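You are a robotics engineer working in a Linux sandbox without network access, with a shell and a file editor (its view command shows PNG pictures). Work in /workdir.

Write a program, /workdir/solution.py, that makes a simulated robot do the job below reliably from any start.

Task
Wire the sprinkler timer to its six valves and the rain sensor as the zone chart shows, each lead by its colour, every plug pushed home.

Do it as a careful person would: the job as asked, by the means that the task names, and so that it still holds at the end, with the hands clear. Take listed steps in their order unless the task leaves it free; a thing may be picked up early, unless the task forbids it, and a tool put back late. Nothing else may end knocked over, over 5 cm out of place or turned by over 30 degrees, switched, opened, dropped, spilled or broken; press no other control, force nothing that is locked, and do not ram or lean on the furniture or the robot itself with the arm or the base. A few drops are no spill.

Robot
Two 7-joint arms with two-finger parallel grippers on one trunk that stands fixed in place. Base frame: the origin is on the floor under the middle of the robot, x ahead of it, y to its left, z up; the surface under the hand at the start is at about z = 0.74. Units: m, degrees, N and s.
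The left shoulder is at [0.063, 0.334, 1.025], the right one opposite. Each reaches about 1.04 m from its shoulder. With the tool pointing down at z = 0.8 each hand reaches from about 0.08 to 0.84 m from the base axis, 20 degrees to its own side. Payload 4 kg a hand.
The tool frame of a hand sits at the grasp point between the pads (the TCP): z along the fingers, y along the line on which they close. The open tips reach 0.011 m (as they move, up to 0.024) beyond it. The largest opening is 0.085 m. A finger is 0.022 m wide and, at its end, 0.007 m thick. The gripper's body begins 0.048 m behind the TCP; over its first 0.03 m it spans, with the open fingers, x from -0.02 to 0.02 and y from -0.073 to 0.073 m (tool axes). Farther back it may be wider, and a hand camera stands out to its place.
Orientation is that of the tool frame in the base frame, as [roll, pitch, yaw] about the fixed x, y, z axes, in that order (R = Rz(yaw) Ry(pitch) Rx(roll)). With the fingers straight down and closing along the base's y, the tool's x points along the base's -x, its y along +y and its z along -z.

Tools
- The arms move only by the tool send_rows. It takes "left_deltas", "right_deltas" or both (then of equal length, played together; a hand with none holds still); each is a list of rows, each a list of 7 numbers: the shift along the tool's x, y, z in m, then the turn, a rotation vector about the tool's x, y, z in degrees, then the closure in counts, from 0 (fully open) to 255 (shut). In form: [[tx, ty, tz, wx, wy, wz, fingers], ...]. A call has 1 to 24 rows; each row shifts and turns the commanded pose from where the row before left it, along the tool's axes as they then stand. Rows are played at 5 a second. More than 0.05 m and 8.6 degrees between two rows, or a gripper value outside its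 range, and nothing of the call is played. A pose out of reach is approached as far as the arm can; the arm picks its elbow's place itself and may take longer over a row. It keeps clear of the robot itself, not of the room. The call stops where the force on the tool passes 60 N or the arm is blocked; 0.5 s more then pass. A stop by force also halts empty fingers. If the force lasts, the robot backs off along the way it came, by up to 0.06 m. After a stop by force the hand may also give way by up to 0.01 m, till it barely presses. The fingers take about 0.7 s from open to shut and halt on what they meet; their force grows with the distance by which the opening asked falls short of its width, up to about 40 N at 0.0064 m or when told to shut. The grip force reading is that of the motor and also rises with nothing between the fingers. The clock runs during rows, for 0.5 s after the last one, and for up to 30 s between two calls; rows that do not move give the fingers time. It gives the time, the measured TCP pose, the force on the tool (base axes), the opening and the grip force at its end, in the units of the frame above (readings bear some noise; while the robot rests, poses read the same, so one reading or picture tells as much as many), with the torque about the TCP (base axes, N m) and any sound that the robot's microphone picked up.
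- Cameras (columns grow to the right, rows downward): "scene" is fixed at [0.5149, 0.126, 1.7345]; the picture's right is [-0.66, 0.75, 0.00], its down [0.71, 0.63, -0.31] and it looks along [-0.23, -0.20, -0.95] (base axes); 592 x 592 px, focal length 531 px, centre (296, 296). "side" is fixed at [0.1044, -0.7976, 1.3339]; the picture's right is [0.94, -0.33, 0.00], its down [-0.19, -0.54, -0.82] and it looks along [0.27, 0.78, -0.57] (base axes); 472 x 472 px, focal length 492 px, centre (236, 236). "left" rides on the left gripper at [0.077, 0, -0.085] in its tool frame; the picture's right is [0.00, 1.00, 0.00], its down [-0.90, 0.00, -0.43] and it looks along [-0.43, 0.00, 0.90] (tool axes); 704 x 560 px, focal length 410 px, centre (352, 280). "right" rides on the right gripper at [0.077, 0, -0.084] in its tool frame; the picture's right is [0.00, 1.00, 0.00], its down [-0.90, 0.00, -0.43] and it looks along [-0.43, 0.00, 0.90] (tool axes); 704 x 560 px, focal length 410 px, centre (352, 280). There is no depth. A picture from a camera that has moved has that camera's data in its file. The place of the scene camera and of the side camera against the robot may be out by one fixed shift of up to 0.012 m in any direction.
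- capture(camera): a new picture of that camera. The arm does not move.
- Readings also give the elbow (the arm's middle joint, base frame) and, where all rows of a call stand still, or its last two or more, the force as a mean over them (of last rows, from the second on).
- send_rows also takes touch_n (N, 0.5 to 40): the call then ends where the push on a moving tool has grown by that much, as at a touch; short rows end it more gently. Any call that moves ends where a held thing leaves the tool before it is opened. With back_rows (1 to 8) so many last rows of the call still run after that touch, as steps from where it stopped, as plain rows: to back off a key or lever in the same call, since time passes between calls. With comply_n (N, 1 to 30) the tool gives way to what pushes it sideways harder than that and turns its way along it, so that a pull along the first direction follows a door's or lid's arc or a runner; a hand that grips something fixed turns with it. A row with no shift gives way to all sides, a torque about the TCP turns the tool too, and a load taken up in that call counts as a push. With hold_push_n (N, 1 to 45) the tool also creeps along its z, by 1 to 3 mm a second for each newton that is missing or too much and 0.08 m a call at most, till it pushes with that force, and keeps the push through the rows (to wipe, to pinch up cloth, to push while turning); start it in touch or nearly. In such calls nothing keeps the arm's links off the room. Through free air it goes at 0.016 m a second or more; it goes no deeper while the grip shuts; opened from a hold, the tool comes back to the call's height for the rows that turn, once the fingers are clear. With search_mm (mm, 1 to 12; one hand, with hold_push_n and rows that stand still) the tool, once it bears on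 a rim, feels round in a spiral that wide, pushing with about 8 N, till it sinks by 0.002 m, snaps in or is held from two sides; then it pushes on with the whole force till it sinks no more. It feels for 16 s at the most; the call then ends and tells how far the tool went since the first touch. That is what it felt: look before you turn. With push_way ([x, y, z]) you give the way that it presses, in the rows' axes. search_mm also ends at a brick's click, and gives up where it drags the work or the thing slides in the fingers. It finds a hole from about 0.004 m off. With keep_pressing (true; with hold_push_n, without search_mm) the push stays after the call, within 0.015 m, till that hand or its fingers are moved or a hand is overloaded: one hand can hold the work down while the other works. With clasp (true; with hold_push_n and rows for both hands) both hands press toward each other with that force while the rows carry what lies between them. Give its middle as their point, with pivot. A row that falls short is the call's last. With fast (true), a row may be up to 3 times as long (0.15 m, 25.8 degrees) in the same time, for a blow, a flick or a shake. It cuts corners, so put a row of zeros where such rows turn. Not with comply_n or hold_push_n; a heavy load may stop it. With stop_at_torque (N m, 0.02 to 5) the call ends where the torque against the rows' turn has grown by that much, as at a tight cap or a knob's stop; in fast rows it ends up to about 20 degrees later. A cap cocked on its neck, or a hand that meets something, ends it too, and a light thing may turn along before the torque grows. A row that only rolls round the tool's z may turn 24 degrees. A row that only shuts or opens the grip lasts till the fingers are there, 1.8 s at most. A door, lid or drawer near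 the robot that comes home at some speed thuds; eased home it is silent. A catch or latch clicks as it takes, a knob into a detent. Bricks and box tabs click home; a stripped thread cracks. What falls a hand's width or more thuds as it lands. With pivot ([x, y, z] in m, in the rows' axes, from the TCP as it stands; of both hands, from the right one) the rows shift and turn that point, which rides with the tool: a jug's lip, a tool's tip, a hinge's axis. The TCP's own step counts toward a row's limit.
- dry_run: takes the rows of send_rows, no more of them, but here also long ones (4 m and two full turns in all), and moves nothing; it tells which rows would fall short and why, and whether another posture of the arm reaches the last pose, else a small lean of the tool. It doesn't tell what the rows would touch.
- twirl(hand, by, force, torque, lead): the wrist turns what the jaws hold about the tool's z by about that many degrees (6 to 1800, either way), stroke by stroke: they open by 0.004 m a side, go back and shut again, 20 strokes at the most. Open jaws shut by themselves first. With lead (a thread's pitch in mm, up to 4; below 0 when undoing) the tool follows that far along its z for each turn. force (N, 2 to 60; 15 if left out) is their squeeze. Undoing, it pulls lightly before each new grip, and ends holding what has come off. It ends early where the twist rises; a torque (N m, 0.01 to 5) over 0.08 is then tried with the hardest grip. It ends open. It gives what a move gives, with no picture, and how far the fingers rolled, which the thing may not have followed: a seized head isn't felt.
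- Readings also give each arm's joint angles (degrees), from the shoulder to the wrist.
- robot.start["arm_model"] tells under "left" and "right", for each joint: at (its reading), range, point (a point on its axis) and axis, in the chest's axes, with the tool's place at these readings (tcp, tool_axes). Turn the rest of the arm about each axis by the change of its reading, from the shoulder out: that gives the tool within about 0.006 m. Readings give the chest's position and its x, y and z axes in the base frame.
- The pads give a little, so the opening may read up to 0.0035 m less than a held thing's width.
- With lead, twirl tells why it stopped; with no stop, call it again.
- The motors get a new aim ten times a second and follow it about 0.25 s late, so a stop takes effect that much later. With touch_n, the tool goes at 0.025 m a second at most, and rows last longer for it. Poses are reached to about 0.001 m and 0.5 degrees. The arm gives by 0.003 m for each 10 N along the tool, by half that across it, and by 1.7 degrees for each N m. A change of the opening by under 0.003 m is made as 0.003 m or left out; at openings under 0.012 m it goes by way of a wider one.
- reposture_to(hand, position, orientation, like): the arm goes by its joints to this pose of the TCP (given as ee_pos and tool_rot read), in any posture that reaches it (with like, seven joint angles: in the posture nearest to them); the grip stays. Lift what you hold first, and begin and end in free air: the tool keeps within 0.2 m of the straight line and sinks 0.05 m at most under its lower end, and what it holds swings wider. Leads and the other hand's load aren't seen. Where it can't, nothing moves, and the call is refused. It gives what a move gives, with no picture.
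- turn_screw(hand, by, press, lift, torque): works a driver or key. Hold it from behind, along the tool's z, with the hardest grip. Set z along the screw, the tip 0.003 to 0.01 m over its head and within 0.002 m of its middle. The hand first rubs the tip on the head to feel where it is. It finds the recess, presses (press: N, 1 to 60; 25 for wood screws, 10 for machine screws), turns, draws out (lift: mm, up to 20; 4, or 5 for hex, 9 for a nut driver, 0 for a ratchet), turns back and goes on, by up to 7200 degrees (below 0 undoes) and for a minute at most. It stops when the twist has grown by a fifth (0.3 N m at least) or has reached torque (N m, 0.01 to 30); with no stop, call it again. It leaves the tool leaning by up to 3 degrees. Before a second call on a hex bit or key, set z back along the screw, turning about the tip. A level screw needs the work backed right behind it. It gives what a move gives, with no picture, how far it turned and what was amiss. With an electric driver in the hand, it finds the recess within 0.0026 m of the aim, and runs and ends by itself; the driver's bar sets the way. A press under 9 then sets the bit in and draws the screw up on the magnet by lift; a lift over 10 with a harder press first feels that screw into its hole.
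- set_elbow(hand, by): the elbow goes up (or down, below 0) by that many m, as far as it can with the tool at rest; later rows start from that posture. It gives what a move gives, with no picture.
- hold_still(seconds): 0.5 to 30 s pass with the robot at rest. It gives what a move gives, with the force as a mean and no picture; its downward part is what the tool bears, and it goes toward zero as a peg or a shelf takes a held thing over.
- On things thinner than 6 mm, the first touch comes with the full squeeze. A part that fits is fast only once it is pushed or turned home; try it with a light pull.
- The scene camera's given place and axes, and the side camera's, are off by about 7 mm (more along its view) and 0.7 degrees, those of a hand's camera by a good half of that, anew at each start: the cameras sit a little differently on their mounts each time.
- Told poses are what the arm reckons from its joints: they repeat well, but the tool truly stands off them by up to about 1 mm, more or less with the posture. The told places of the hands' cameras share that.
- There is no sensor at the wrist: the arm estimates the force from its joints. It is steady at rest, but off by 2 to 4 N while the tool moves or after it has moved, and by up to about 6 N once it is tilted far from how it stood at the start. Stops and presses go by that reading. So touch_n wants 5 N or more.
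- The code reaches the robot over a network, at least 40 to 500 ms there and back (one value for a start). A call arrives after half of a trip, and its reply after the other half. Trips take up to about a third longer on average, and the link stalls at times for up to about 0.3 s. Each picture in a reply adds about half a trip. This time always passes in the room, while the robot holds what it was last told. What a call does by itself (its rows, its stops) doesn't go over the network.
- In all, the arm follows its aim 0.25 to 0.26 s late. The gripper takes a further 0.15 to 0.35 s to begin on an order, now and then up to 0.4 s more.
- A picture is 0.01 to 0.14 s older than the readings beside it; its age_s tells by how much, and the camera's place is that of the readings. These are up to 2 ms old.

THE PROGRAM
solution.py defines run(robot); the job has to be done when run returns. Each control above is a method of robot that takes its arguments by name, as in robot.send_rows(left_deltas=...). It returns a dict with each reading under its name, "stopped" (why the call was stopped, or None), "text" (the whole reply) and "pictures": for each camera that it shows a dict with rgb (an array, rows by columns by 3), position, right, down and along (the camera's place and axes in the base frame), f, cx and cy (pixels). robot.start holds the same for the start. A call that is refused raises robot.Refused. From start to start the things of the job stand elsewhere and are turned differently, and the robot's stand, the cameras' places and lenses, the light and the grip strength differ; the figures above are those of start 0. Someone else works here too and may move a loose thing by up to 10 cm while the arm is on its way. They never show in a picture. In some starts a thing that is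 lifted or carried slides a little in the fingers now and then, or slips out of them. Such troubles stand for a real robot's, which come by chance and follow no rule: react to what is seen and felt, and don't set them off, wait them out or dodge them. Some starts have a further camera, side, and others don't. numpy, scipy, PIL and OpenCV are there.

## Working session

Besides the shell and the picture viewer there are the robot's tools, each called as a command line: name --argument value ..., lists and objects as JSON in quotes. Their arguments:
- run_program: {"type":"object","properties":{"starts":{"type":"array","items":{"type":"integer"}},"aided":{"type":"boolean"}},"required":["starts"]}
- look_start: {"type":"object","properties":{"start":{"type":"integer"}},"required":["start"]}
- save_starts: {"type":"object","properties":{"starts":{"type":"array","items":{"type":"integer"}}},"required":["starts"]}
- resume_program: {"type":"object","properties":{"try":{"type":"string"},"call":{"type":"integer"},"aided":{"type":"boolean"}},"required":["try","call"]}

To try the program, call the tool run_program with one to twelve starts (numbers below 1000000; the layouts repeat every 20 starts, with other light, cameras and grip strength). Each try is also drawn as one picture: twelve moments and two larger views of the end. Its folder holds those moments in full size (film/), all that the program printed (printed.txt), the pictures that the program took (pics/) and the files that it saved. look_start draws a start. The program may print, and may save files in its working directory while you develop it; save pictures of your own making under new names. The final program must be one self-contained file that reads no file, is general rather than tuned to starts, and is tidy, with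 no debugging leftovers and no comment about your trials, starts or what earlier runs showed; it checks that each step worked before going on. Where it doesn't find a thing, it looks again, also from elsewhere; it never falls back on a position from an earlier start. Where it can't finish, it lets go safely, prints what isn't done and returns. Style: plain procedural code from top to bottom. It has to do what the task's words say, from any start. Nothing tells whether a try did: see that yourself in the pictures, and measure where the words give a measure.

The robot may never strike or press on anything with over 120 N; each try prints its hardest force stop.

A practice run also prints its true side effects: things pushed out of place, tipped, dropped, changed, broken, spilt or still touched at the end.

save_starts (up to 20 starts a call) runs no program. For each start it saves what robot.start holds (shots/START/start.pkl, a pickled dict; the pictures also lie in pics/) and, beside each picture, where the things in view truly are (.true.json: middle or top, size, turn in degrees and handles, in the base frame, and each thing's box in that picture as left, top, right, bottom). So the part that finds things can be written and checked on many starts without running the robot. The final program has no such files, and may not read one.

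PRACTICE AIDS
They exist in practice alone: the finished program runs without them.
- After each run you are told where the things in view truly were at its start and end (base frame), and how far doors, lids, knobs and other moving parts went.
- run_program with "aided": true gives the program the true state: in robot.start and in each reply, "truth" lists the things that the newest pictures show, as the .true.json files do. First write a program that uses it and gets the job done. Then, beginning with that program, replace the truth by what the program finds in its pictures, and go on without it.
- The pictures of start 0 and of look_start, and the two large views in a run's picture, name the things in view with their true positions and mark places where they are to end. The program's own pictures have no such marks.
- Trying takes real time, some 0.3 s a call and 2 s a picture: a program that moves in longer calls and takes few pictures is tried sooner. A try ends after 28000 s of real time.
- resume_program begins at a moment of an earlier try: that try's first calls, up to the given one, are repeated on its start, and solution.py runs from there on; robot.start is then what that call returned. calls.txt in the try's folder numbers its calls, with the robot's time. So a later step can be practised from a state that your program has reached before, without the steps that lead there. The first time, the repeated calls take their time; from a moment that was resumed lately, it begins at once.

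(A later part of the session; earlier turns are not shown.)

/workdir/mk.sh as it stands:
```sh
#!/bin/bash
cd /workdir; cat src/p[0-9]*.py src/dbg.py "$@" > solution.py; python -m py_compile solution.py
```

run_program --starts '[200,205,206,207,208,209,210,211,213,214,215,216]'

```text
start 200: the program ran to its end; ended at 1505 s after 792 calls; force stops 0; side effects: none; picture: runs/027_start200/film.png
truly, at the start (base frame, m): orange lead middle [0.365, -0.431, 0.752]; orange plug middle [0.342, -0.331, 0.755], turned -159.0 degrees; orange plug middle [0.378, -0.33, 0.755], turned -51.0 degrees; yellow lead middle [0.319, 0.238, 0.752]; yellow plug middle [0.301, 0.138, 0.755], turned -106.0 degrees; yellow plug middle [0.337, 0.138, 0.755], turned -66.0 degrees; red lead middle [0.387, 0.239, 0.752]; red plug middle [0.369, 0.138, 0.755], turned -49.0 degrees; red plug middle [0.405, 0.138, 0.755], turned -82.0 degrees; white lead middle [0.454, 0.239, 0.752]; white plug middle [0.437, 0.138, 0.755], turned -72.0 degrees; white plug middle [0.473, 0.138, 0.755], turned -30.0 degrees; green lead middle [0.433, -0.427, 0.752]; green plug middle [0.41, -0.328, 0.755], turned -74.0 degrees; green plug middle [0.446, -0.326, 0.755], turned 5.0 degrees; blue lead middle [0.523, 0.239, 0.752]
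truly, at the end (base frame, m): orange lead middle [0.384, -0.05, 0.859]; orange plug middle [0.471, -0.02, 0.803], turned 105.0 degrees; orange plug middle [0.364, -0.138, 0.83], turned 92.0 degrees; yellow lead middle [0.407, -0.118, 0.9]; yellow plug middle [0.472, -0.128, 0.802], turned 75.0 degrees; yellow plug middle [0.363, -0.048, 0.83], turned 90.0 degrees; red lead middle [0.389, -0.047, 0.878]; red plug middle [0.471, -0.056, 0.802], turned 75.0 degrees; red plug middle [0.363, 0.042, 0.83], turned 89.0 degrees; white lead middle [0.433, -0.254, 0.894]; white plug middle [0.472, -0.201, 0.802], turned 78.0 degrees; white plug middle [0.364, -0.228, 0.83], turned 90.0 degrees; green lead middle [0.411, 0.06, 0.875]; green plug middle [0.471, 0.016, 0.802], turned 101.0 degrees; green plug middle [0.363, -0.003, 0.83], turned 93.0 degrees; blue lead middle [0.402, -0.178, 0.85]

start 205: the program ran to its end; ended at 1436 s after 793 calls; force stops 0; side effects: none; picture: runs/027_start205/film.png
truly, at the start (base frame, m): orange lead middle [0.347, -0.476, 0.752]; orange plug middle [0.329, -0.376, 0.755], turned -161.0 degrees; orange plug middle [0.365, -0.375, 0.755], turned -54.0 degrees; yellow lead middle [0.302, 0.187, 0.752]; yellow plug middle [0.282, 0.088, 0.755], turned -107.0 degrees; yellow plug middle [0.318, 0.087, 0.755], turned -67.0 degrees; red lead middle [0.37, 0.187, 0.752]; red plug middle [0.35, 0.086, 0.755], turned -50.0 degrees; red plug middle [0.386, 0.086, 0.755], turned -83.0 degrees; white lead middle [0.438, 0.185, 0.752]; white plug middle [0.418, 0.085, 0.755], turned -73.0 degrees; white plug middle [0.454, 0.084, 0.755], turned -31.0 degrees; green lead middle [0.415, -0.475, 0.752]; green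 plug middle [0.397, -0.375, 0.755], turned -77.0 degrees; green plug middle [0.433, -0.375, 0.755], turned 2.0 degrees; blue lead middle [0.506, 0.184, 0.752]
truly, at the end (base frame, m): orange lead middle [0.42, -0.106, 0.858]; orange plug middle [0.505, -0.07, 0.803], turned 105.0 degrees; orange plug middle [0.408, -0.197, 0.831], turned 99.0 degrees; yellow lead middle [0.45, -0.172, 0.9]; yellow plug middle [0.515, -0.177, 0.803], turned 75.0 degrees; yellow plug middle [0.4, -0.107, 0.83], turned 95.0 degrees; red lead middle [0.426, -0.103, 0.878]; red plug middle [0.509, -0.106, 0.802], turned 75.0 degrees; red plug middle [0.392, -0.017, 0.83], turned 94.0 degrees; white lead middle [0.488, -0.306, 0.893]; white plug middle [0.522, -0.249, 0.802], turned 77.0 degrees; white plug middle [0.417, -0.286, 0.83], turned 95.0 degrees; green lead middle [0.439, 0.005, 0.875]; green plug middle [0.502, -0.034, 0.803], turned 102.0 degrees; green plug middle [0.396, -0.062, 0.831], turned 98.0 degrees; blue lead middle [0.454, -0.218, 0.898]

start 206: the program ran to its end; ended at 1557 s after 786 calls; force stops 0; side effects: none; picture: runs/027_start206/film.png
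truly, at the start (base frame, m): orange lead middle [0.316, -0.391, 0.752]; orange plug middle [0.295, -0.291, 0.755], turned -160.0 degrees; orange plug middle [0.331, -0.29, 0.755], turned -53.0 degrees; yellow lead middle [0.268, 0.297, 0.752]; yellow plug middle [0.25, 0.197, 0.755], turned -106.0 degrees; yellow plug middle [0.286, 0.197, 0.755], turned -66.0 degrees; red lead middle [0.336, 0.298, 0.752]; red plug middle [0.318, 0.197, 0.755], turned -49.0 degrees; red plug middle [0.354, 0.197, 0.755], turned -82.0 degrees; white lead middle [0.404, 0.298, 0.752]; white plug middle [0.386, 0.197, 0.755], turned -72.0 degrees; white plug middle [0.422, 0.197, 0.755], turned -30.0 degrees; green lead middle [0.384, -0.388, 0.752]; green plug middle [0.363, -0.289, 0.755], turned -75.0 degrees; green plug middle [0.399, -0.288, 0.755], turned 4.0 degrees; blue lead middle [0.472, 0.298, 0.752]
truly, at the end (base frame, m): orange lead middle [0.365, -0.023, 0.831]; orange plug middle [0.337, -0.081, 0.831], turned 87.0 degrees; orange plug middle [0.446, 0.035, 0.803], turned 108.0 degrees; yellow lead middle [0.365, -0.034, 0.86]; yellow plug middle [0.338, 0.009, 0.83], turned 90.0 degrees; yellow plug middle [0.445, -0.073, 0.803], turned 75.0 degrees; red lead middle [0.358, 0.013, 0.865]; red plug middle [0.446, -0.001, 0.803], turned 75.0 degrees; red plug middle [0.338, 0.099, 0.831], turned 88.0 degrees; white lead middle [0.405, -0.2, 0.891]; white plug middle [0.445, -0.145, 0.802], turned 77.0 degrees; white plug middle [0.336, -0.171, 0.83], turned 89.0 degrees; green lead middle [0.39, 0.111, 0.887]; green plug middle [0.446, 0.071, 0.802], turned 101.0 degrees; green plug middle [0.338, 0.054, 0.83], turned 92.0 degrees; blue lead middle [0.369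, -0.117, 0.877]

start 207: the program ran to its end; ended at 1524 s after 807 calls; force stops 0; side effects: none; picture: runs/027_start207/film.png
truly, at the start (base frame, m): orange lead middle [0.352, -0.378, 0.752]; orange plug middle [0.334, -0.277, 0.755], turned -162.0 degrees; orange plug middle [0.37, -0.277, 0.755], turned -54.0 degrees; yellow lead middle [0.318, 0.297, 0.752]; yellow plug middle [0.3, 0.197, 0.755], turned -106.0 degrees; yellow plug middle [0.336, 0.197, 0.755], turned -66.0 degrees; red lead middle [0.386, 0.298, 0.752]; red plug middle [0.368, 0.197, 0.755], turned -49.0 degrees; red plug middle [0.404, 0.197, 0.755], turned -82.0 degrees; white lead middle [0.454, 0.298, 0.752]; white plug middle [0.436, 0.197, 0.755], turned -72.0 degrees; white plug middle [0.472, 0.197, 0.755], turned -30.0 degrees; green lead middle [0.42, -0.377, 0.752]; green plug middle [0.402, -0.277, 0.755], turned -77.0 degrees; green plug middle [0.438, -0.277, 0.755], turned 2.0 degrees; blue lead middle [0.522, 0.298, 0.752]
truly, at the end (base frame, m): orange lead middle [0.395, 0.002, 0.84]; orange plug middle [0.477, 0.044, 0.802], turned 105.0 degrees; orange plug middle [0.383, -0.085, 0.831], turned 99.0 degrees; yellow lead middle [0.426, -0.058, 0.901]; yellow plug middle [0.49, -0.064, 0.802], turned 75.0 degrees; yellow plug middle [0.373, 0.005, 0.83], turned 96.0 degrees; red lead middle [0.395, 0.018, 0.865]; red plug middle [0.482, 0.008, 0.803], turned 75.0 degrees; red plug middle [0.363, 0.094, 0.83], turned 96.0 degrees; white lead middle [0.451, -0.204, 0.84]; white plug middle [0.498, -0.136, 0.802], turned 78.0 degrees; white plug middle [0.393, -0.174, 0.83], turned 96.0 degrees; green lead middle [0.403, 0.103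, 0.825]; green plug middle [0.474, 0.08, 0.802], turned 101.0 degrees; green plug middle [0.368, 0.05, 0.831], turned 100.0 degrees; blue lead middle [0.424, -0.115, 0.884]

start 208: the program ran to its end; ended at 1527 s after 798 calls; force stops 0; side effects: none; picture: runs/027_start208/film.png
truly, at the start (base frame, m): orange lead middle [0.352, -0.328, 0.752]; orange plug middle [0.334, -0.227, 0.755], turned -162.0 degrees; orange plug middle [0.37, -0.227, 0.755], turned -54.0 degrees; yellow lead middle [0.321, 0.352, 0.752]; yellow plug middle [0.298, 0.253, 0.755], turned -109.0 degrees; yellow plug middle [0.334, 0.251, 0.755], turned -69.0 degrees; red lead middle [0.389, 0.349, 0.752]; red plug middle [0.366, 0.249, 0.755], turned -52.0 degrees; red plug middle [0.402, 0.247, 0.755], turned -85.0 degrees; white lead middle [0.456, 0.346, 0.752]; white plug middle [0.434, 0.246, 0.755], turned -75.0 degrees; white plug middle [0.469, 0.244, 0.755], turned -33.0 degrees; green lead middle [0.42, -0.327, 0.752]; green plug middle [0.402, -0.227, 0.755], turned -77.0 degrees; green plug middle [0.438, -0.227, 0.755], turned 2.0 degrees; blue lead middle [0.525, 0.342, 0.752]
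truly, at the end (base frame, m): orange lead middle [0.421, 0.04, 0.857]; orange plug middle [0.507, 0.073, 0.802], turned 105.0 degrees; orange plug middle [0.406, -0.05, 0.831], turned 96.0 degrees; yellow lead middle [0.449, -0.027, 0.9]; yellow plug middle [0.513, -0.035, 0.802], turned 75.0 degrees; yellow plug middle [0.401, 0.04, 0.83], turned 93.0 degrees; red lead middle [0.427, 0.043, 0.879]; red plug middle [0.509, 0.037, 0.802], turned 75.0 degrees; red plug middle [0.396, 0.13, 0.83], turned 92.0 degrees; white lead middle [0.481, -0.161, 0.895]; white plug middle [0.517, -0.107, 0.802], turned 78.0 degrees; white plug middle [0.41, -0.14, 0.83], turned 93.0 degrees; green lead middle [0.444, 0.15, 0.878]; green plug middle [0.506, 0.109, 0.802], turned 102.0 degrees; green plug middle [0.398, 0.085, 0.831], turned 96.0 degrees; blue lead middle [0.448, -0.077, 0.894]

start 209: the program ran to its end; ended at 1563 s after 811 calls; force stops 0; side effects: none; picture: runs/027_start209/film.png
truly, at the start (base frame, m): orange lead middle [0.309, -0.476, 0.752]; orange plug middle [0.286, -0.376, 0.755], turned -159.0 degrees; orange plug middle [0.322, -0.375, 0.755], turned -52.0 degrees; yellow lead middle [0.253, 0.197, 0.752]; yellow plug middle [0.24, 0.096, 0.755], turned -103.0 degrees; yellow plug middle [0.276, 0.098, 0.755], turned -63.0 degrees; red lead middle [0.321, 0.201, 0.752]; red plug middle [0.308, 0.1, 0.755], turned -46.0 degrees; red plug middle [0.344, 0.102, 0.755], turned -79.0 degrees; white lead middle [0.388, 0.205, 0.752]; white plug middle [0.376, 0.104, 0.755], turned -69.0 degrees; white plug middle [0.412, 0.106, 0.755], turned -27.0 degrees; green lead middle [0.377, -0.473, 0.752]; green plug middle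 [0.354, -0.373, 0.755], turned -74.0 degrees; green plug middle [0.39, -0.372, 0.755], turned 4.0 degrees; blue lead middle [0.457, 0.209, 0.752]
truly, at the end (base frame, m): orange lead middle [0.33, -0.119, 0.83]; orange plug middle [0.297, -0.173, 0.83], turned 81.0 degrees; orange plug middle [0.417, -0.07, 0.803], turned 107.0 degrees; yellow lead middle [0.338, -0.162, 0.896]; yellow plug middle [0.405, -0.177, 0.803], turned 75.0 degrees; yellow plug middle [0.307, -0.083, 0.83], turned 83.0 degrees; red lead middle [0.323, -0.083, 0.858]; red plug middle [0.413, -0.105, 0.802], turned 75.0 degrees; red plug middle [0.317, 0.006, 0.83], turned 82.0 degrees; white lead middle [0.351, -0.3, 0.891]; white plug middle [0.397, -0.248, 0.803], turned 77.0 degrees; white plug middle [0.286, -0.262, 0.83], turned 83.0 degrees; green lead middle [0.377, -0.001, 0.901]; green plug middle [0.422, -0.033, 0.803], turned 102.0 degrees; green plug middle [0.312, -0.039, 0.831], turned 85.0 degrees; blue lead middle [0.32, -0.21, 0.847]

start 210: the program ran to its end; ended at 1644 s after 809 calls; force stops 0; side effects: none; picture: runs/027_start210/film.png
truly, at the start (base frame, m): orange lead middle [0.322, -0.404, 0.752]; orange plug middle [0.317, -0.302, 0.755], turned -169.0 degrees; orange plug middle [0.353, -0.307, 0.755], turned -62.0 degrees; yellow lead middle [0.301, 0.25, 0.752]; yellow plug middle [0.281, 0.15, 0.755], turned -106.0 degrees; yellow plug middle [0.317, 0.149, 0.755], turned -71.0 degrees; red lead middle [0.369, 0.249, 0.752]; red plug middle [0.349, 0.149, 0.755], turned -50.0 degrees; red plug middle [0.385, 0.148, 0.755], turned -83.0 degrees; white lead middle [0.437, 0.248, 0.752]; white plug middle [0.417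, 0.148, 0.755], turned -73.0 degrees; white plug middle [0.453, 0.147, 0.755], turned -31.0 degrees; green lead middle [0.389, -0.413, 0.752]; green plug middle [0.385, -0.311, 0.755], turned -85.0 degrees; green plug middle [0.42, -0.316, 0.755], turned -6.0 degrees; blue lead middle [0.505, 0.247, 0.752]
truly, at the end (base frame, m): orange lead middle [0.406, -0.036, 0.842]; orange plug middle [0.492, -0.001, 0.803], turned 105.0 degrees; orange plug middle [0.385, -0.118, 0.83], turned 93.0 degrees; yellow lead middle [0.427, -0.1, 0.899]; yellow plug middle [0.493, -0.109, 0.803], turned 75.0 degrees; yellow plug middle [0.384, -0.028, 0.83], turned 90.0 degrees; red lead middle [0.414, -0.025, 0.852]; red plug middle [0.493, -0.037, 0.803], turned 75.0 degrees; red plug middle [0.384, 0.061, 0.83], turned 90.0 degrees; white lead middle [0.455, -0.235, 0.893]; white plug middle [0.494, -0.181, 0.802], turned 77.0 degrees; white plug middle [0.385, -0.208, 0.83], turned 90.0 degrees; green lead middle [0.429, 0.082, 0.864]; green plug middle [0.493, 0.035, 0.802], turned 100.0 degrees; green plug middle [0.384, 0.017, 0.83], turned 94.0 degrees; blue lead middle [0.418, -0.156, 0.882]

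start 211: the program ran to its end; ended at 1508 s after 793 calls; force stops 0; side effects: none; picture: runs/027_start211/film.png
truly, at the start (base frame, m): orange lead middle [0.406, -0.365, 0.752]; orange plug middle [0.391, -0.264, 0.755], turned -163.0 degrees; orange plug middle [0.427, -0.265, 0.755], turned -56.0 degrees; yellow lead middle [0.361, 0.3, 0.752]; yellow plug middle [0.342, 0.2, 0.755], turned -107.0 degrees; yellow plug middle [0.378, 0.2, 0.755], turned -67.0 degrees; red lead middle [0.43, 0.3, 0.752]; red plug middle [0.41, 0.199, 0.755], turned -50.0 degrees; red plug middle [0.446, 0.199, 0.755], turned -83.0 degrees; white lead middle [0.497, 0.299, 0.752]; white plug middle [0.478, 0.198, 0.755], turned -73.0 degrees; white plug middle [0.514, 0.198, 0.755], turned -31.0 degrees; green lead middle [0.474, -0.367, 0.752]; green plug middle [0.459, -0.266, 0.755], turned -79.0 degrees; green plug middle [0.495, -0.267, 0.755], turned 0.0 degrees; blue lead middle [0.566, 0.297, 0.752]
truly, at the end (base frame, m): orange lead middle [0.449, 0.007, 0.839]; orange plug middle [0.537, 0.034, 0.802], turned 104.0 degrees; orange plug middle [0.422, -0.076, 0.83], turned 89.0 degrees; yellow lead middle [0.464, -0.063, 0.896]; yellow plug middle [0.531, -0.074, 0.802], turned 75.0 degrees; yellow plug middle [0.428, 0.014, 0.83], turned 86.0 degrees; red lead middle [0.452, 0.023, 0.861]; red plug middle [0.535, -0.002, 0.802], turned 75.0 degrees; red plug middle [0.433, 0.104, 0.83], turned 86.0 degrees; white lead middle [0.47, -0.205, 0.847]; white plug middle [0.526, -0.146, 0.802], turned 78.0 degrees; white plug middle [0.416, -0.166, 0.83], turned 86.0 degrees; green lead middle [0.475, 0.12, 0.843]; green plug middle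 [0.539, 0.07, 0.802], turned 101.0 degrees; green plug middle [0.43, 0.059, 0.83], turned 89.0 degrees; blue lead middle [0.443, -0.12, 0.848]

start 213: the program ran to its end; ended at 1462 s after 781 calls; force stops 0; side effects: none; picture: runs/027_start213/film.png
truly, at the start (base frame, m): orange lead middle [0.293, -0.469, 0.752]; orange plug middle [0.28, -0.367, 0.755], turned -165.0 degrees; orange plug middle [0.316, -0.369, 0.755], turned -57.0 degrees; yellow lead middle [0.256, 0.193, 0.752]; yellow plug middle [0.24, 0.092, 0.755], turned -105.0 degrees; yellow plug middle [0.276, 0.093, 0.755], turned -65.0 degrees; red lead middle [0.324, 0.194, 0.752]; red plug middle [0.308, 0.093, 0.755], turned -48.0 degrees; red plug middle [0.344, 0.094, 0.755], turned -81.0 degrees; white lead middle [0.392, 0.195, 0.752]; white plug middle [0.376, 0.095, 0.755], turned -71.0 degrees; white plug middle [0.412, 0.095, 0.755], turned -29.0 degrees; green lead middle [0.361, -0.472, 0.752]; green plug middle [0.348, -0.371, 0.755], turned -80.0 degrees; green plug middle [0.384, -0.373, 0.755], turned -1.0 degrees; blue lead middle [0.46, 0.196, 0.752]
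truly, at the end (base frame, m): orange lead middle [0.36, -0.132, 0.831]; orange plug middle [0.33, -0.189, 0.83], turned 90.0 degrees; orange plug middle [0.435, -0.069, 0.802], turned 109.0 degrees; yellow lead middle [0.374, -0.167, 0.9]; yellow plug middle [0.438, -0.177, 0.802], turned 75.0 degrees; yellow plug middle [0.328, -0.099, 0.83], turned 92.0 degrees; red lead middle [0.351, -0.089, 0.867]; red plug middle [0.436, -0.105, 0.803], turned 75.0 degrees; red plug middle [0.326, -0.009, 0.83], turned 91.0 degrees; white lead middle [0.403, -0.314, 0.881]; white plug middle [0.44, -0.249, 0.802], turned 77.0 degrees; white plug middle [0.333, -0.279, 0.83], turned 92.0 degrees; green lead middle [0.366, 0.012, 0.848]; green plug middle [0.434, -0.033, 0.802], turned 101.0 degrees; green plug middle [0.327, -0.054, 0.831], turned 94.0 degrees; blue lead middle [0.365, -0.225, 0.876]

start 214: the program ran to its end; ended at 1520 s after 832 calls; force stops 0; side effects: none; picture: runs/027_start214/film.png
truly, at the start (base frame, m): orange lead middle [0.366, -0.391, 0.752]; orange plug middle [0.344, -0.291, 0.755], turned -159.0 degrees; orange plug middle [0.38, -0.29, 0.755], turned -52.0 degrees; yellow lead middle [0.318, 0.297, 0.752]; yellow plug middle [0.3, 0.197, 0.755], turned -106.0 degrees; yellow plug middle [0.336, 0.197, 0.755], turned -66.0 degrees; red lead middle [0.386, 0.298, 0.752]; red plug middle [0.368, 0.197, 0.755], turned -49.0 degrees; red plug middle [0.404, 0.197, 0.755], turned -82.0 degrees; white lead middle [0.454, 0.298, 0.752]; white plug middle [0.436, 0.197, 0.755], turned -72.0 degrees; white plug middle [0.472, 0.197, 0.755], turned -30.0 degrees; green lead middle [0.434, -0.388, 0.752]; green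 plug middle [0.412, -0.288, 0.755], turned -75.0 degrees; green plug middle [0.448, -0.287, 0.755], turned 4.0 degrees; blue lead middle [0.522, 0.298, 0.752]
truly, at the end (base frame, m): orange lead middle [0.41, 0.001, 0.837]; orange plug middle [0.499, 0.043, 0.802], turned 106.0 degrees; orange plug middle [0.404, -0.086, 0.83], turned 100.0 degrees; yellow lead middle [0.445, -0.061, 0.9]; yellow plug middle [0.511, -0.065, 0.802], turned 75.0 degrees; yellow plug middle [0.395, 0.004, 0.83], turned 96.0 degrees; red lead middle [0.411, 0.011, 0.863]; red plug middle [0.503, 0.007, 0.802], turned 75.0 degrees; red plug middle [0.385, 0.093, 0.83], turned 95.0 degrees; white lead middle [0.486, -0.193, 0.894]; white plug middle [0.519, -0.136, 0.802], turned 77.0 degrees; white plug middle [0.414, -0.175, 0.83], turned 97.0 degrees; green lead middle [0.432, 0.116, 0.878]; green plug middle [0.495, 0.079, 0.802], turned 101.0 degrees; green plug middle [0.389, 0.049, 0.83], turned 99.0 degrees; blue lead middle [0.448, -0.11, 0.895]

start 215: the program ran to its end; ended at 1512 s after 786 calls; force stops 0; side effects: none; picture: runs/027_start215/film.png
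truly, at the start (base frame, m): orange lead middle [0.29, -0.471, 0.752]; orange plug middle [0.276, -0.37, 0.755], turned -164.0 degrees; orange plug middle [0.312, -0.371, 0.755], turned -56.0 degrees; yellow lead middle [0.275, 0.21, 0.752]; yellow plug middle [0.252, 0.111, 0.755], turned -109.0 degrees; yellow plug middle [0.288, 0.109, 0.755], turned -69.0 degrees; red lead middle [0.343, 0.207, 0.752]; red plug middle [0.32, 0.107, 0.755], turned -53.0 degrees; red plug middle [0.356, 0.105, 0.755], turned -86.0 degrees; white lead middle [0.411, 0.203, 0.752]; white plug middle [0.388, 0.103, 0.755], turned -75.0 degrees; white plug middle [0.424, 0.102, 0.755], turned -33.0 degrees; green lead middle [0.358, -0.473, 0.752]; green plug middle [0.344, -0.372, 0.755], turned -79.0 degrees; green plug middle [0.38, -0.373, 0.755], turned 0.0 degrees; blue lead middle [0.479, 0.199, 0.752]
truly, at the end (base frame, m): orange lead middle [0.381, -0.129, 0.832]; orange plug middle [0.345, -0.18, 0.83], turned 81.0 degrees; orange plug middle [0.462, -0.072, 0.803], turned 109.0 degrees; yellow lead middle [0.39, -0.165, 0.898]; yellow plug middle [0.454, -0.18, 0.802], turned 75.0 degrees; yellow plug middle [0.353, -0.089, 0.83], turned 85.0 degrees; red lead middle [0.376, -0.078, 0.862]; red plug middle [0.459, -0.108, 0.803], turned 75.0 degrees; red plug middle [0.361, 0.0, 0.83], turned 84.0 degrees; white lead middle [0.392, -0.311, 0.841]; white plug middle [0.447, -0.252, 0.802], turned 77.0 degrees; white plug middle [0.337, -0.269, 0.83], turned 84.0 degrees; green lead middle [0.404, 0.001, 0.823]; green plug middle [0.466, -0.036, 0.802], turned 102.0 degrees; green plug middle [0.357, -0.045, 0.83], turned 87.0 degrees; blue lead middle [0.367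, -0.195, 0.854]

start 216: the program ran to its end; ended at 1536 s after 804 calls; force stops 0; side effects: none; picture: runs/027_start216/film.png
truly, at the start (base frame, m): orange lead middle [0.363, -0.272, 0.752]; orange plug middle [0.334, -0.174, 0.755], turned -155.0 degrees; orange plug middle [0.369, -0.17, 0.755], turned -48.0 degrees; yellow lead middle [0.318, 0.397, 0.752]; yellow plug middle [0.3, 0.297, 0.755], turned -106.0 degrees; yellow plug middle [0.336, 0.297, 0.755], turned -66.0 degrees; red lead middle [0.386, 0.398, 0.752]; red plug middle [0.368, 0.297, 0.755], turned -49.0 degrees; red plug middle [0.404, 0.297, 0.755], turned -82.0 degrees; white lead middle [0.454, 0.398, 0.752]; white plug middle [0.436, 0.297, 0.755], turned -72.0 degrees; white plug middle [0.472, 0.297, 0.755], turned -30.0 degrees; green lead middle [0.43, -0.264, 0.752]; green plug middle [0.401, -0.166, 0.755], turned -70.0 degrees; green plug middle [0.437, -0.162, 0.755], turned 8.0 degrees; blue lead middle [0.522, 0.398, 0.752]
truly, at the end (base frame, m): orange lead middle [0.435, 0.115, 0.843]; orange plug middle [0.522, 0.142, 0.802], turned 104.0 degrees; orange plug middle [0.407, 0.031, 0.831], turned 89.0 degrees; yellow lead middle [0.437, 0.076, 0.861]; yellow plug middle [0.412, 0.121, 0.831], turned 87.0 degrees; yellow plug middle [0.516, 0.034, 0.802], turned 75.0 degrees; red lead middle [0.434, 0.122, 0.865]; red plug middle [0.52, 0.106, 0.802], turned 75.0 degrees; red plug middle [0.418, 0.211, 0.83], turned 85.0 degrees; white lead middle [0.453, -0.096, 0.84]; white plug middle [0.511, -0.038, 0.802], turned 78.0 degrees; white plug middle [0.402, -0.058, 0.831], turned 86.0 degrees; green lead middle [0.468, 0.226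, 0.874]; green plug middle [0.525, 0.178, 0.802], turned 101.0 degrees; green plug middle [0.415, 0.166, 0.83], turned 89.0 degrees; blue lead middle [0.442, -0.006, 0.885]
```

```bash
cd /workdir; cmp solution.py keep/final_027.py && echo same; for d in runs/027_start*; do echo "$d printed: $(wc -c < $d/printed.txt) bytes; $(grep -c -i 'not done' $d/printed.txt) notdone; snaps $(grep -c -i snap $d/calls.txt) thuds $(grep -c -i thud $d/calls.txt); pics $(ls $d/pics/*.png | wc -l)"; done; head -5 runs/027_start200/calls.txt; cat runs/027_start200/printed.txt; ls runs/027_start200/film; ls runs/027_start200/pics | tail -6
```

```text
same
runs/027_start200 printed: 0 bytes; 0 notdone; snaps 0 thuds 0; pics 67
runs/027_start205 printed: 0 bytes; 0 notdone; snaps 0 thuds 0; pics 67
runs/027_start206 printed: 0 bytes; 0 notdone; snaps 0 thuds 0; pics 67
runs/027_start207 printed: 0 bytes; 0 notdone; snaps 0 thuds 0; pics 67
runs/027_start208 printed: 0 bytes; 0 notdone; snaps 0 thuds 0; pics 67
runs/027_start209 printed: 0 bytes; 0 notdone; snaps 0 thuds 0; pics 67
runs/027_start210 printed: 0 bytes; 0 notdone; snaps 0 thuds 0; pics 67
runs/027_start211 printed: 0 bytes; 0 notdone; snaps 0 thuds 0; pics 67
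runs/027_start213 printed: 0 bytes; 0 notdone; snaps 0 thuds 0; pics 67
runs/027_start214 printed: 0 bytes; 0 notdone; snaps 0 thuds 0; pics 67
runs/027_start215 printed: 0 bytes; 0 notdone; snaps 0 thuds 0; pics 67
runs/027_start216 printed: 0 bytes; 0 notdone; snaps 0 thuds 0; pics 67
1 7.6 s reposture_to
2 9.9 s reposture_to
3 11.1 s hold_still
4 11.2 s capture
5 17.0 s reposture_to
00_0s.png
01_53s.png
02_108s.png
03_170s.png
04_243s.png
05_341s.png
06_532s.png
07_731s.png
08_902s.png
09_1058s.png
10_1306s.png
11_1505s.png
810_right.json
810_right.png
847_left.json
847_left.png
850_left.json
850_left.png
```

View /workdir/runs/027_start200/film.png

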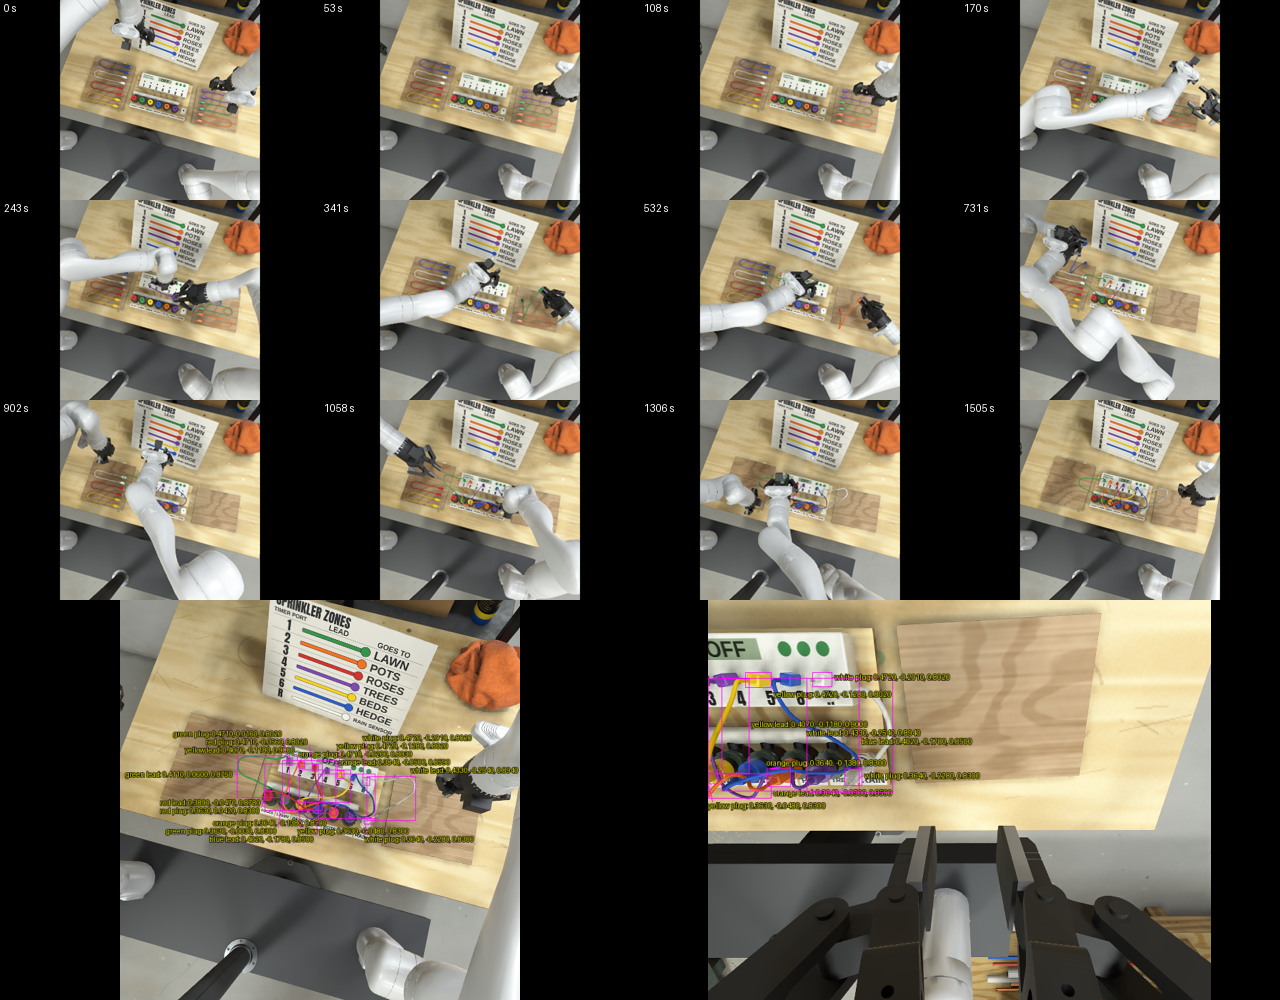

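```bash
cd /workdir; cat > tmp/ends.py <<'E'
import cv2,glob,sys,os,numpy as np
ims=[]
for d in sorted(glob.glob('/workdir/runs/%s_start*'%sys.argv[1])):
    fs=sorted(glob.glob(d+'/pics/*.png'),key=lambda f:int(os.path.basename(f).split('_')[0]))
    im=cv2.resize(cv2.imread(fs[-1])[130:400,130:574],None,fx=1.42,fy=1.42,interpolation=cv2.INTER_CUBIC)
    cv2.putText(im,d[-3:],(5,28),0,1,(0,0,255),2); ims.append(im)
while len(ims)%3: ims.append(ims[0]*0)
cv2.imwrite('/workdir/tmp/m.png',np.vstack([np.hstack(ims[i:i+3]) for i in range(0,len(ims),3)]))
E
python tmp/ends.py 027
```

```text
(no output)
```

View /workdir/tmp/m.png

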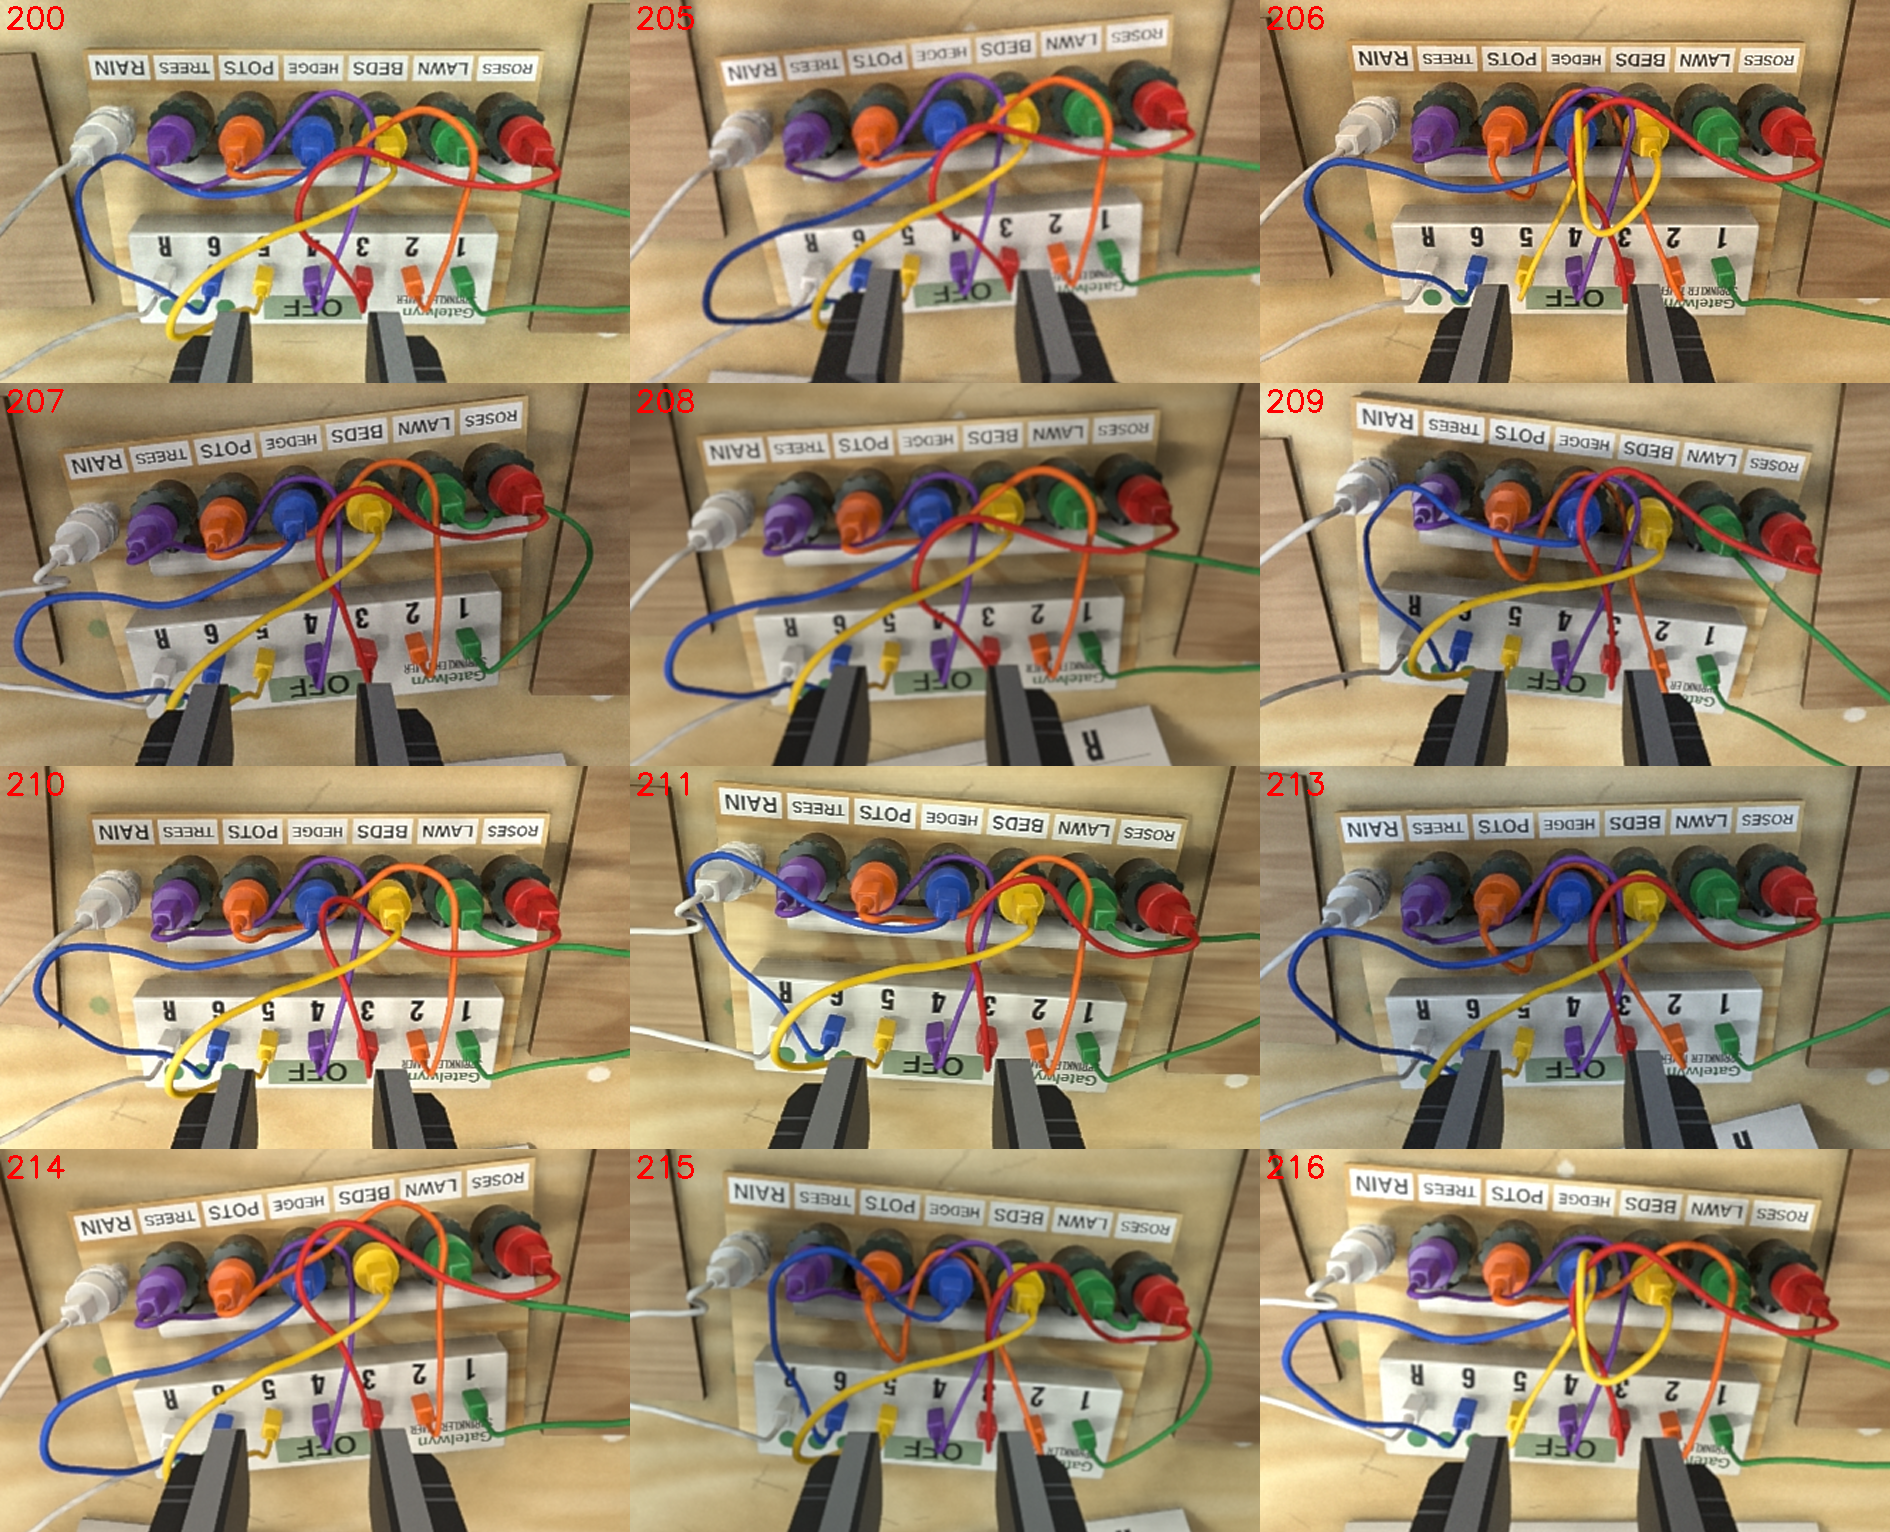

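```bash
cd /workdir; ./mk.sh src/t_inj.py; rm -rf tmp/cnt; mkdir tmp/cnt
```

```text
(no output)
```

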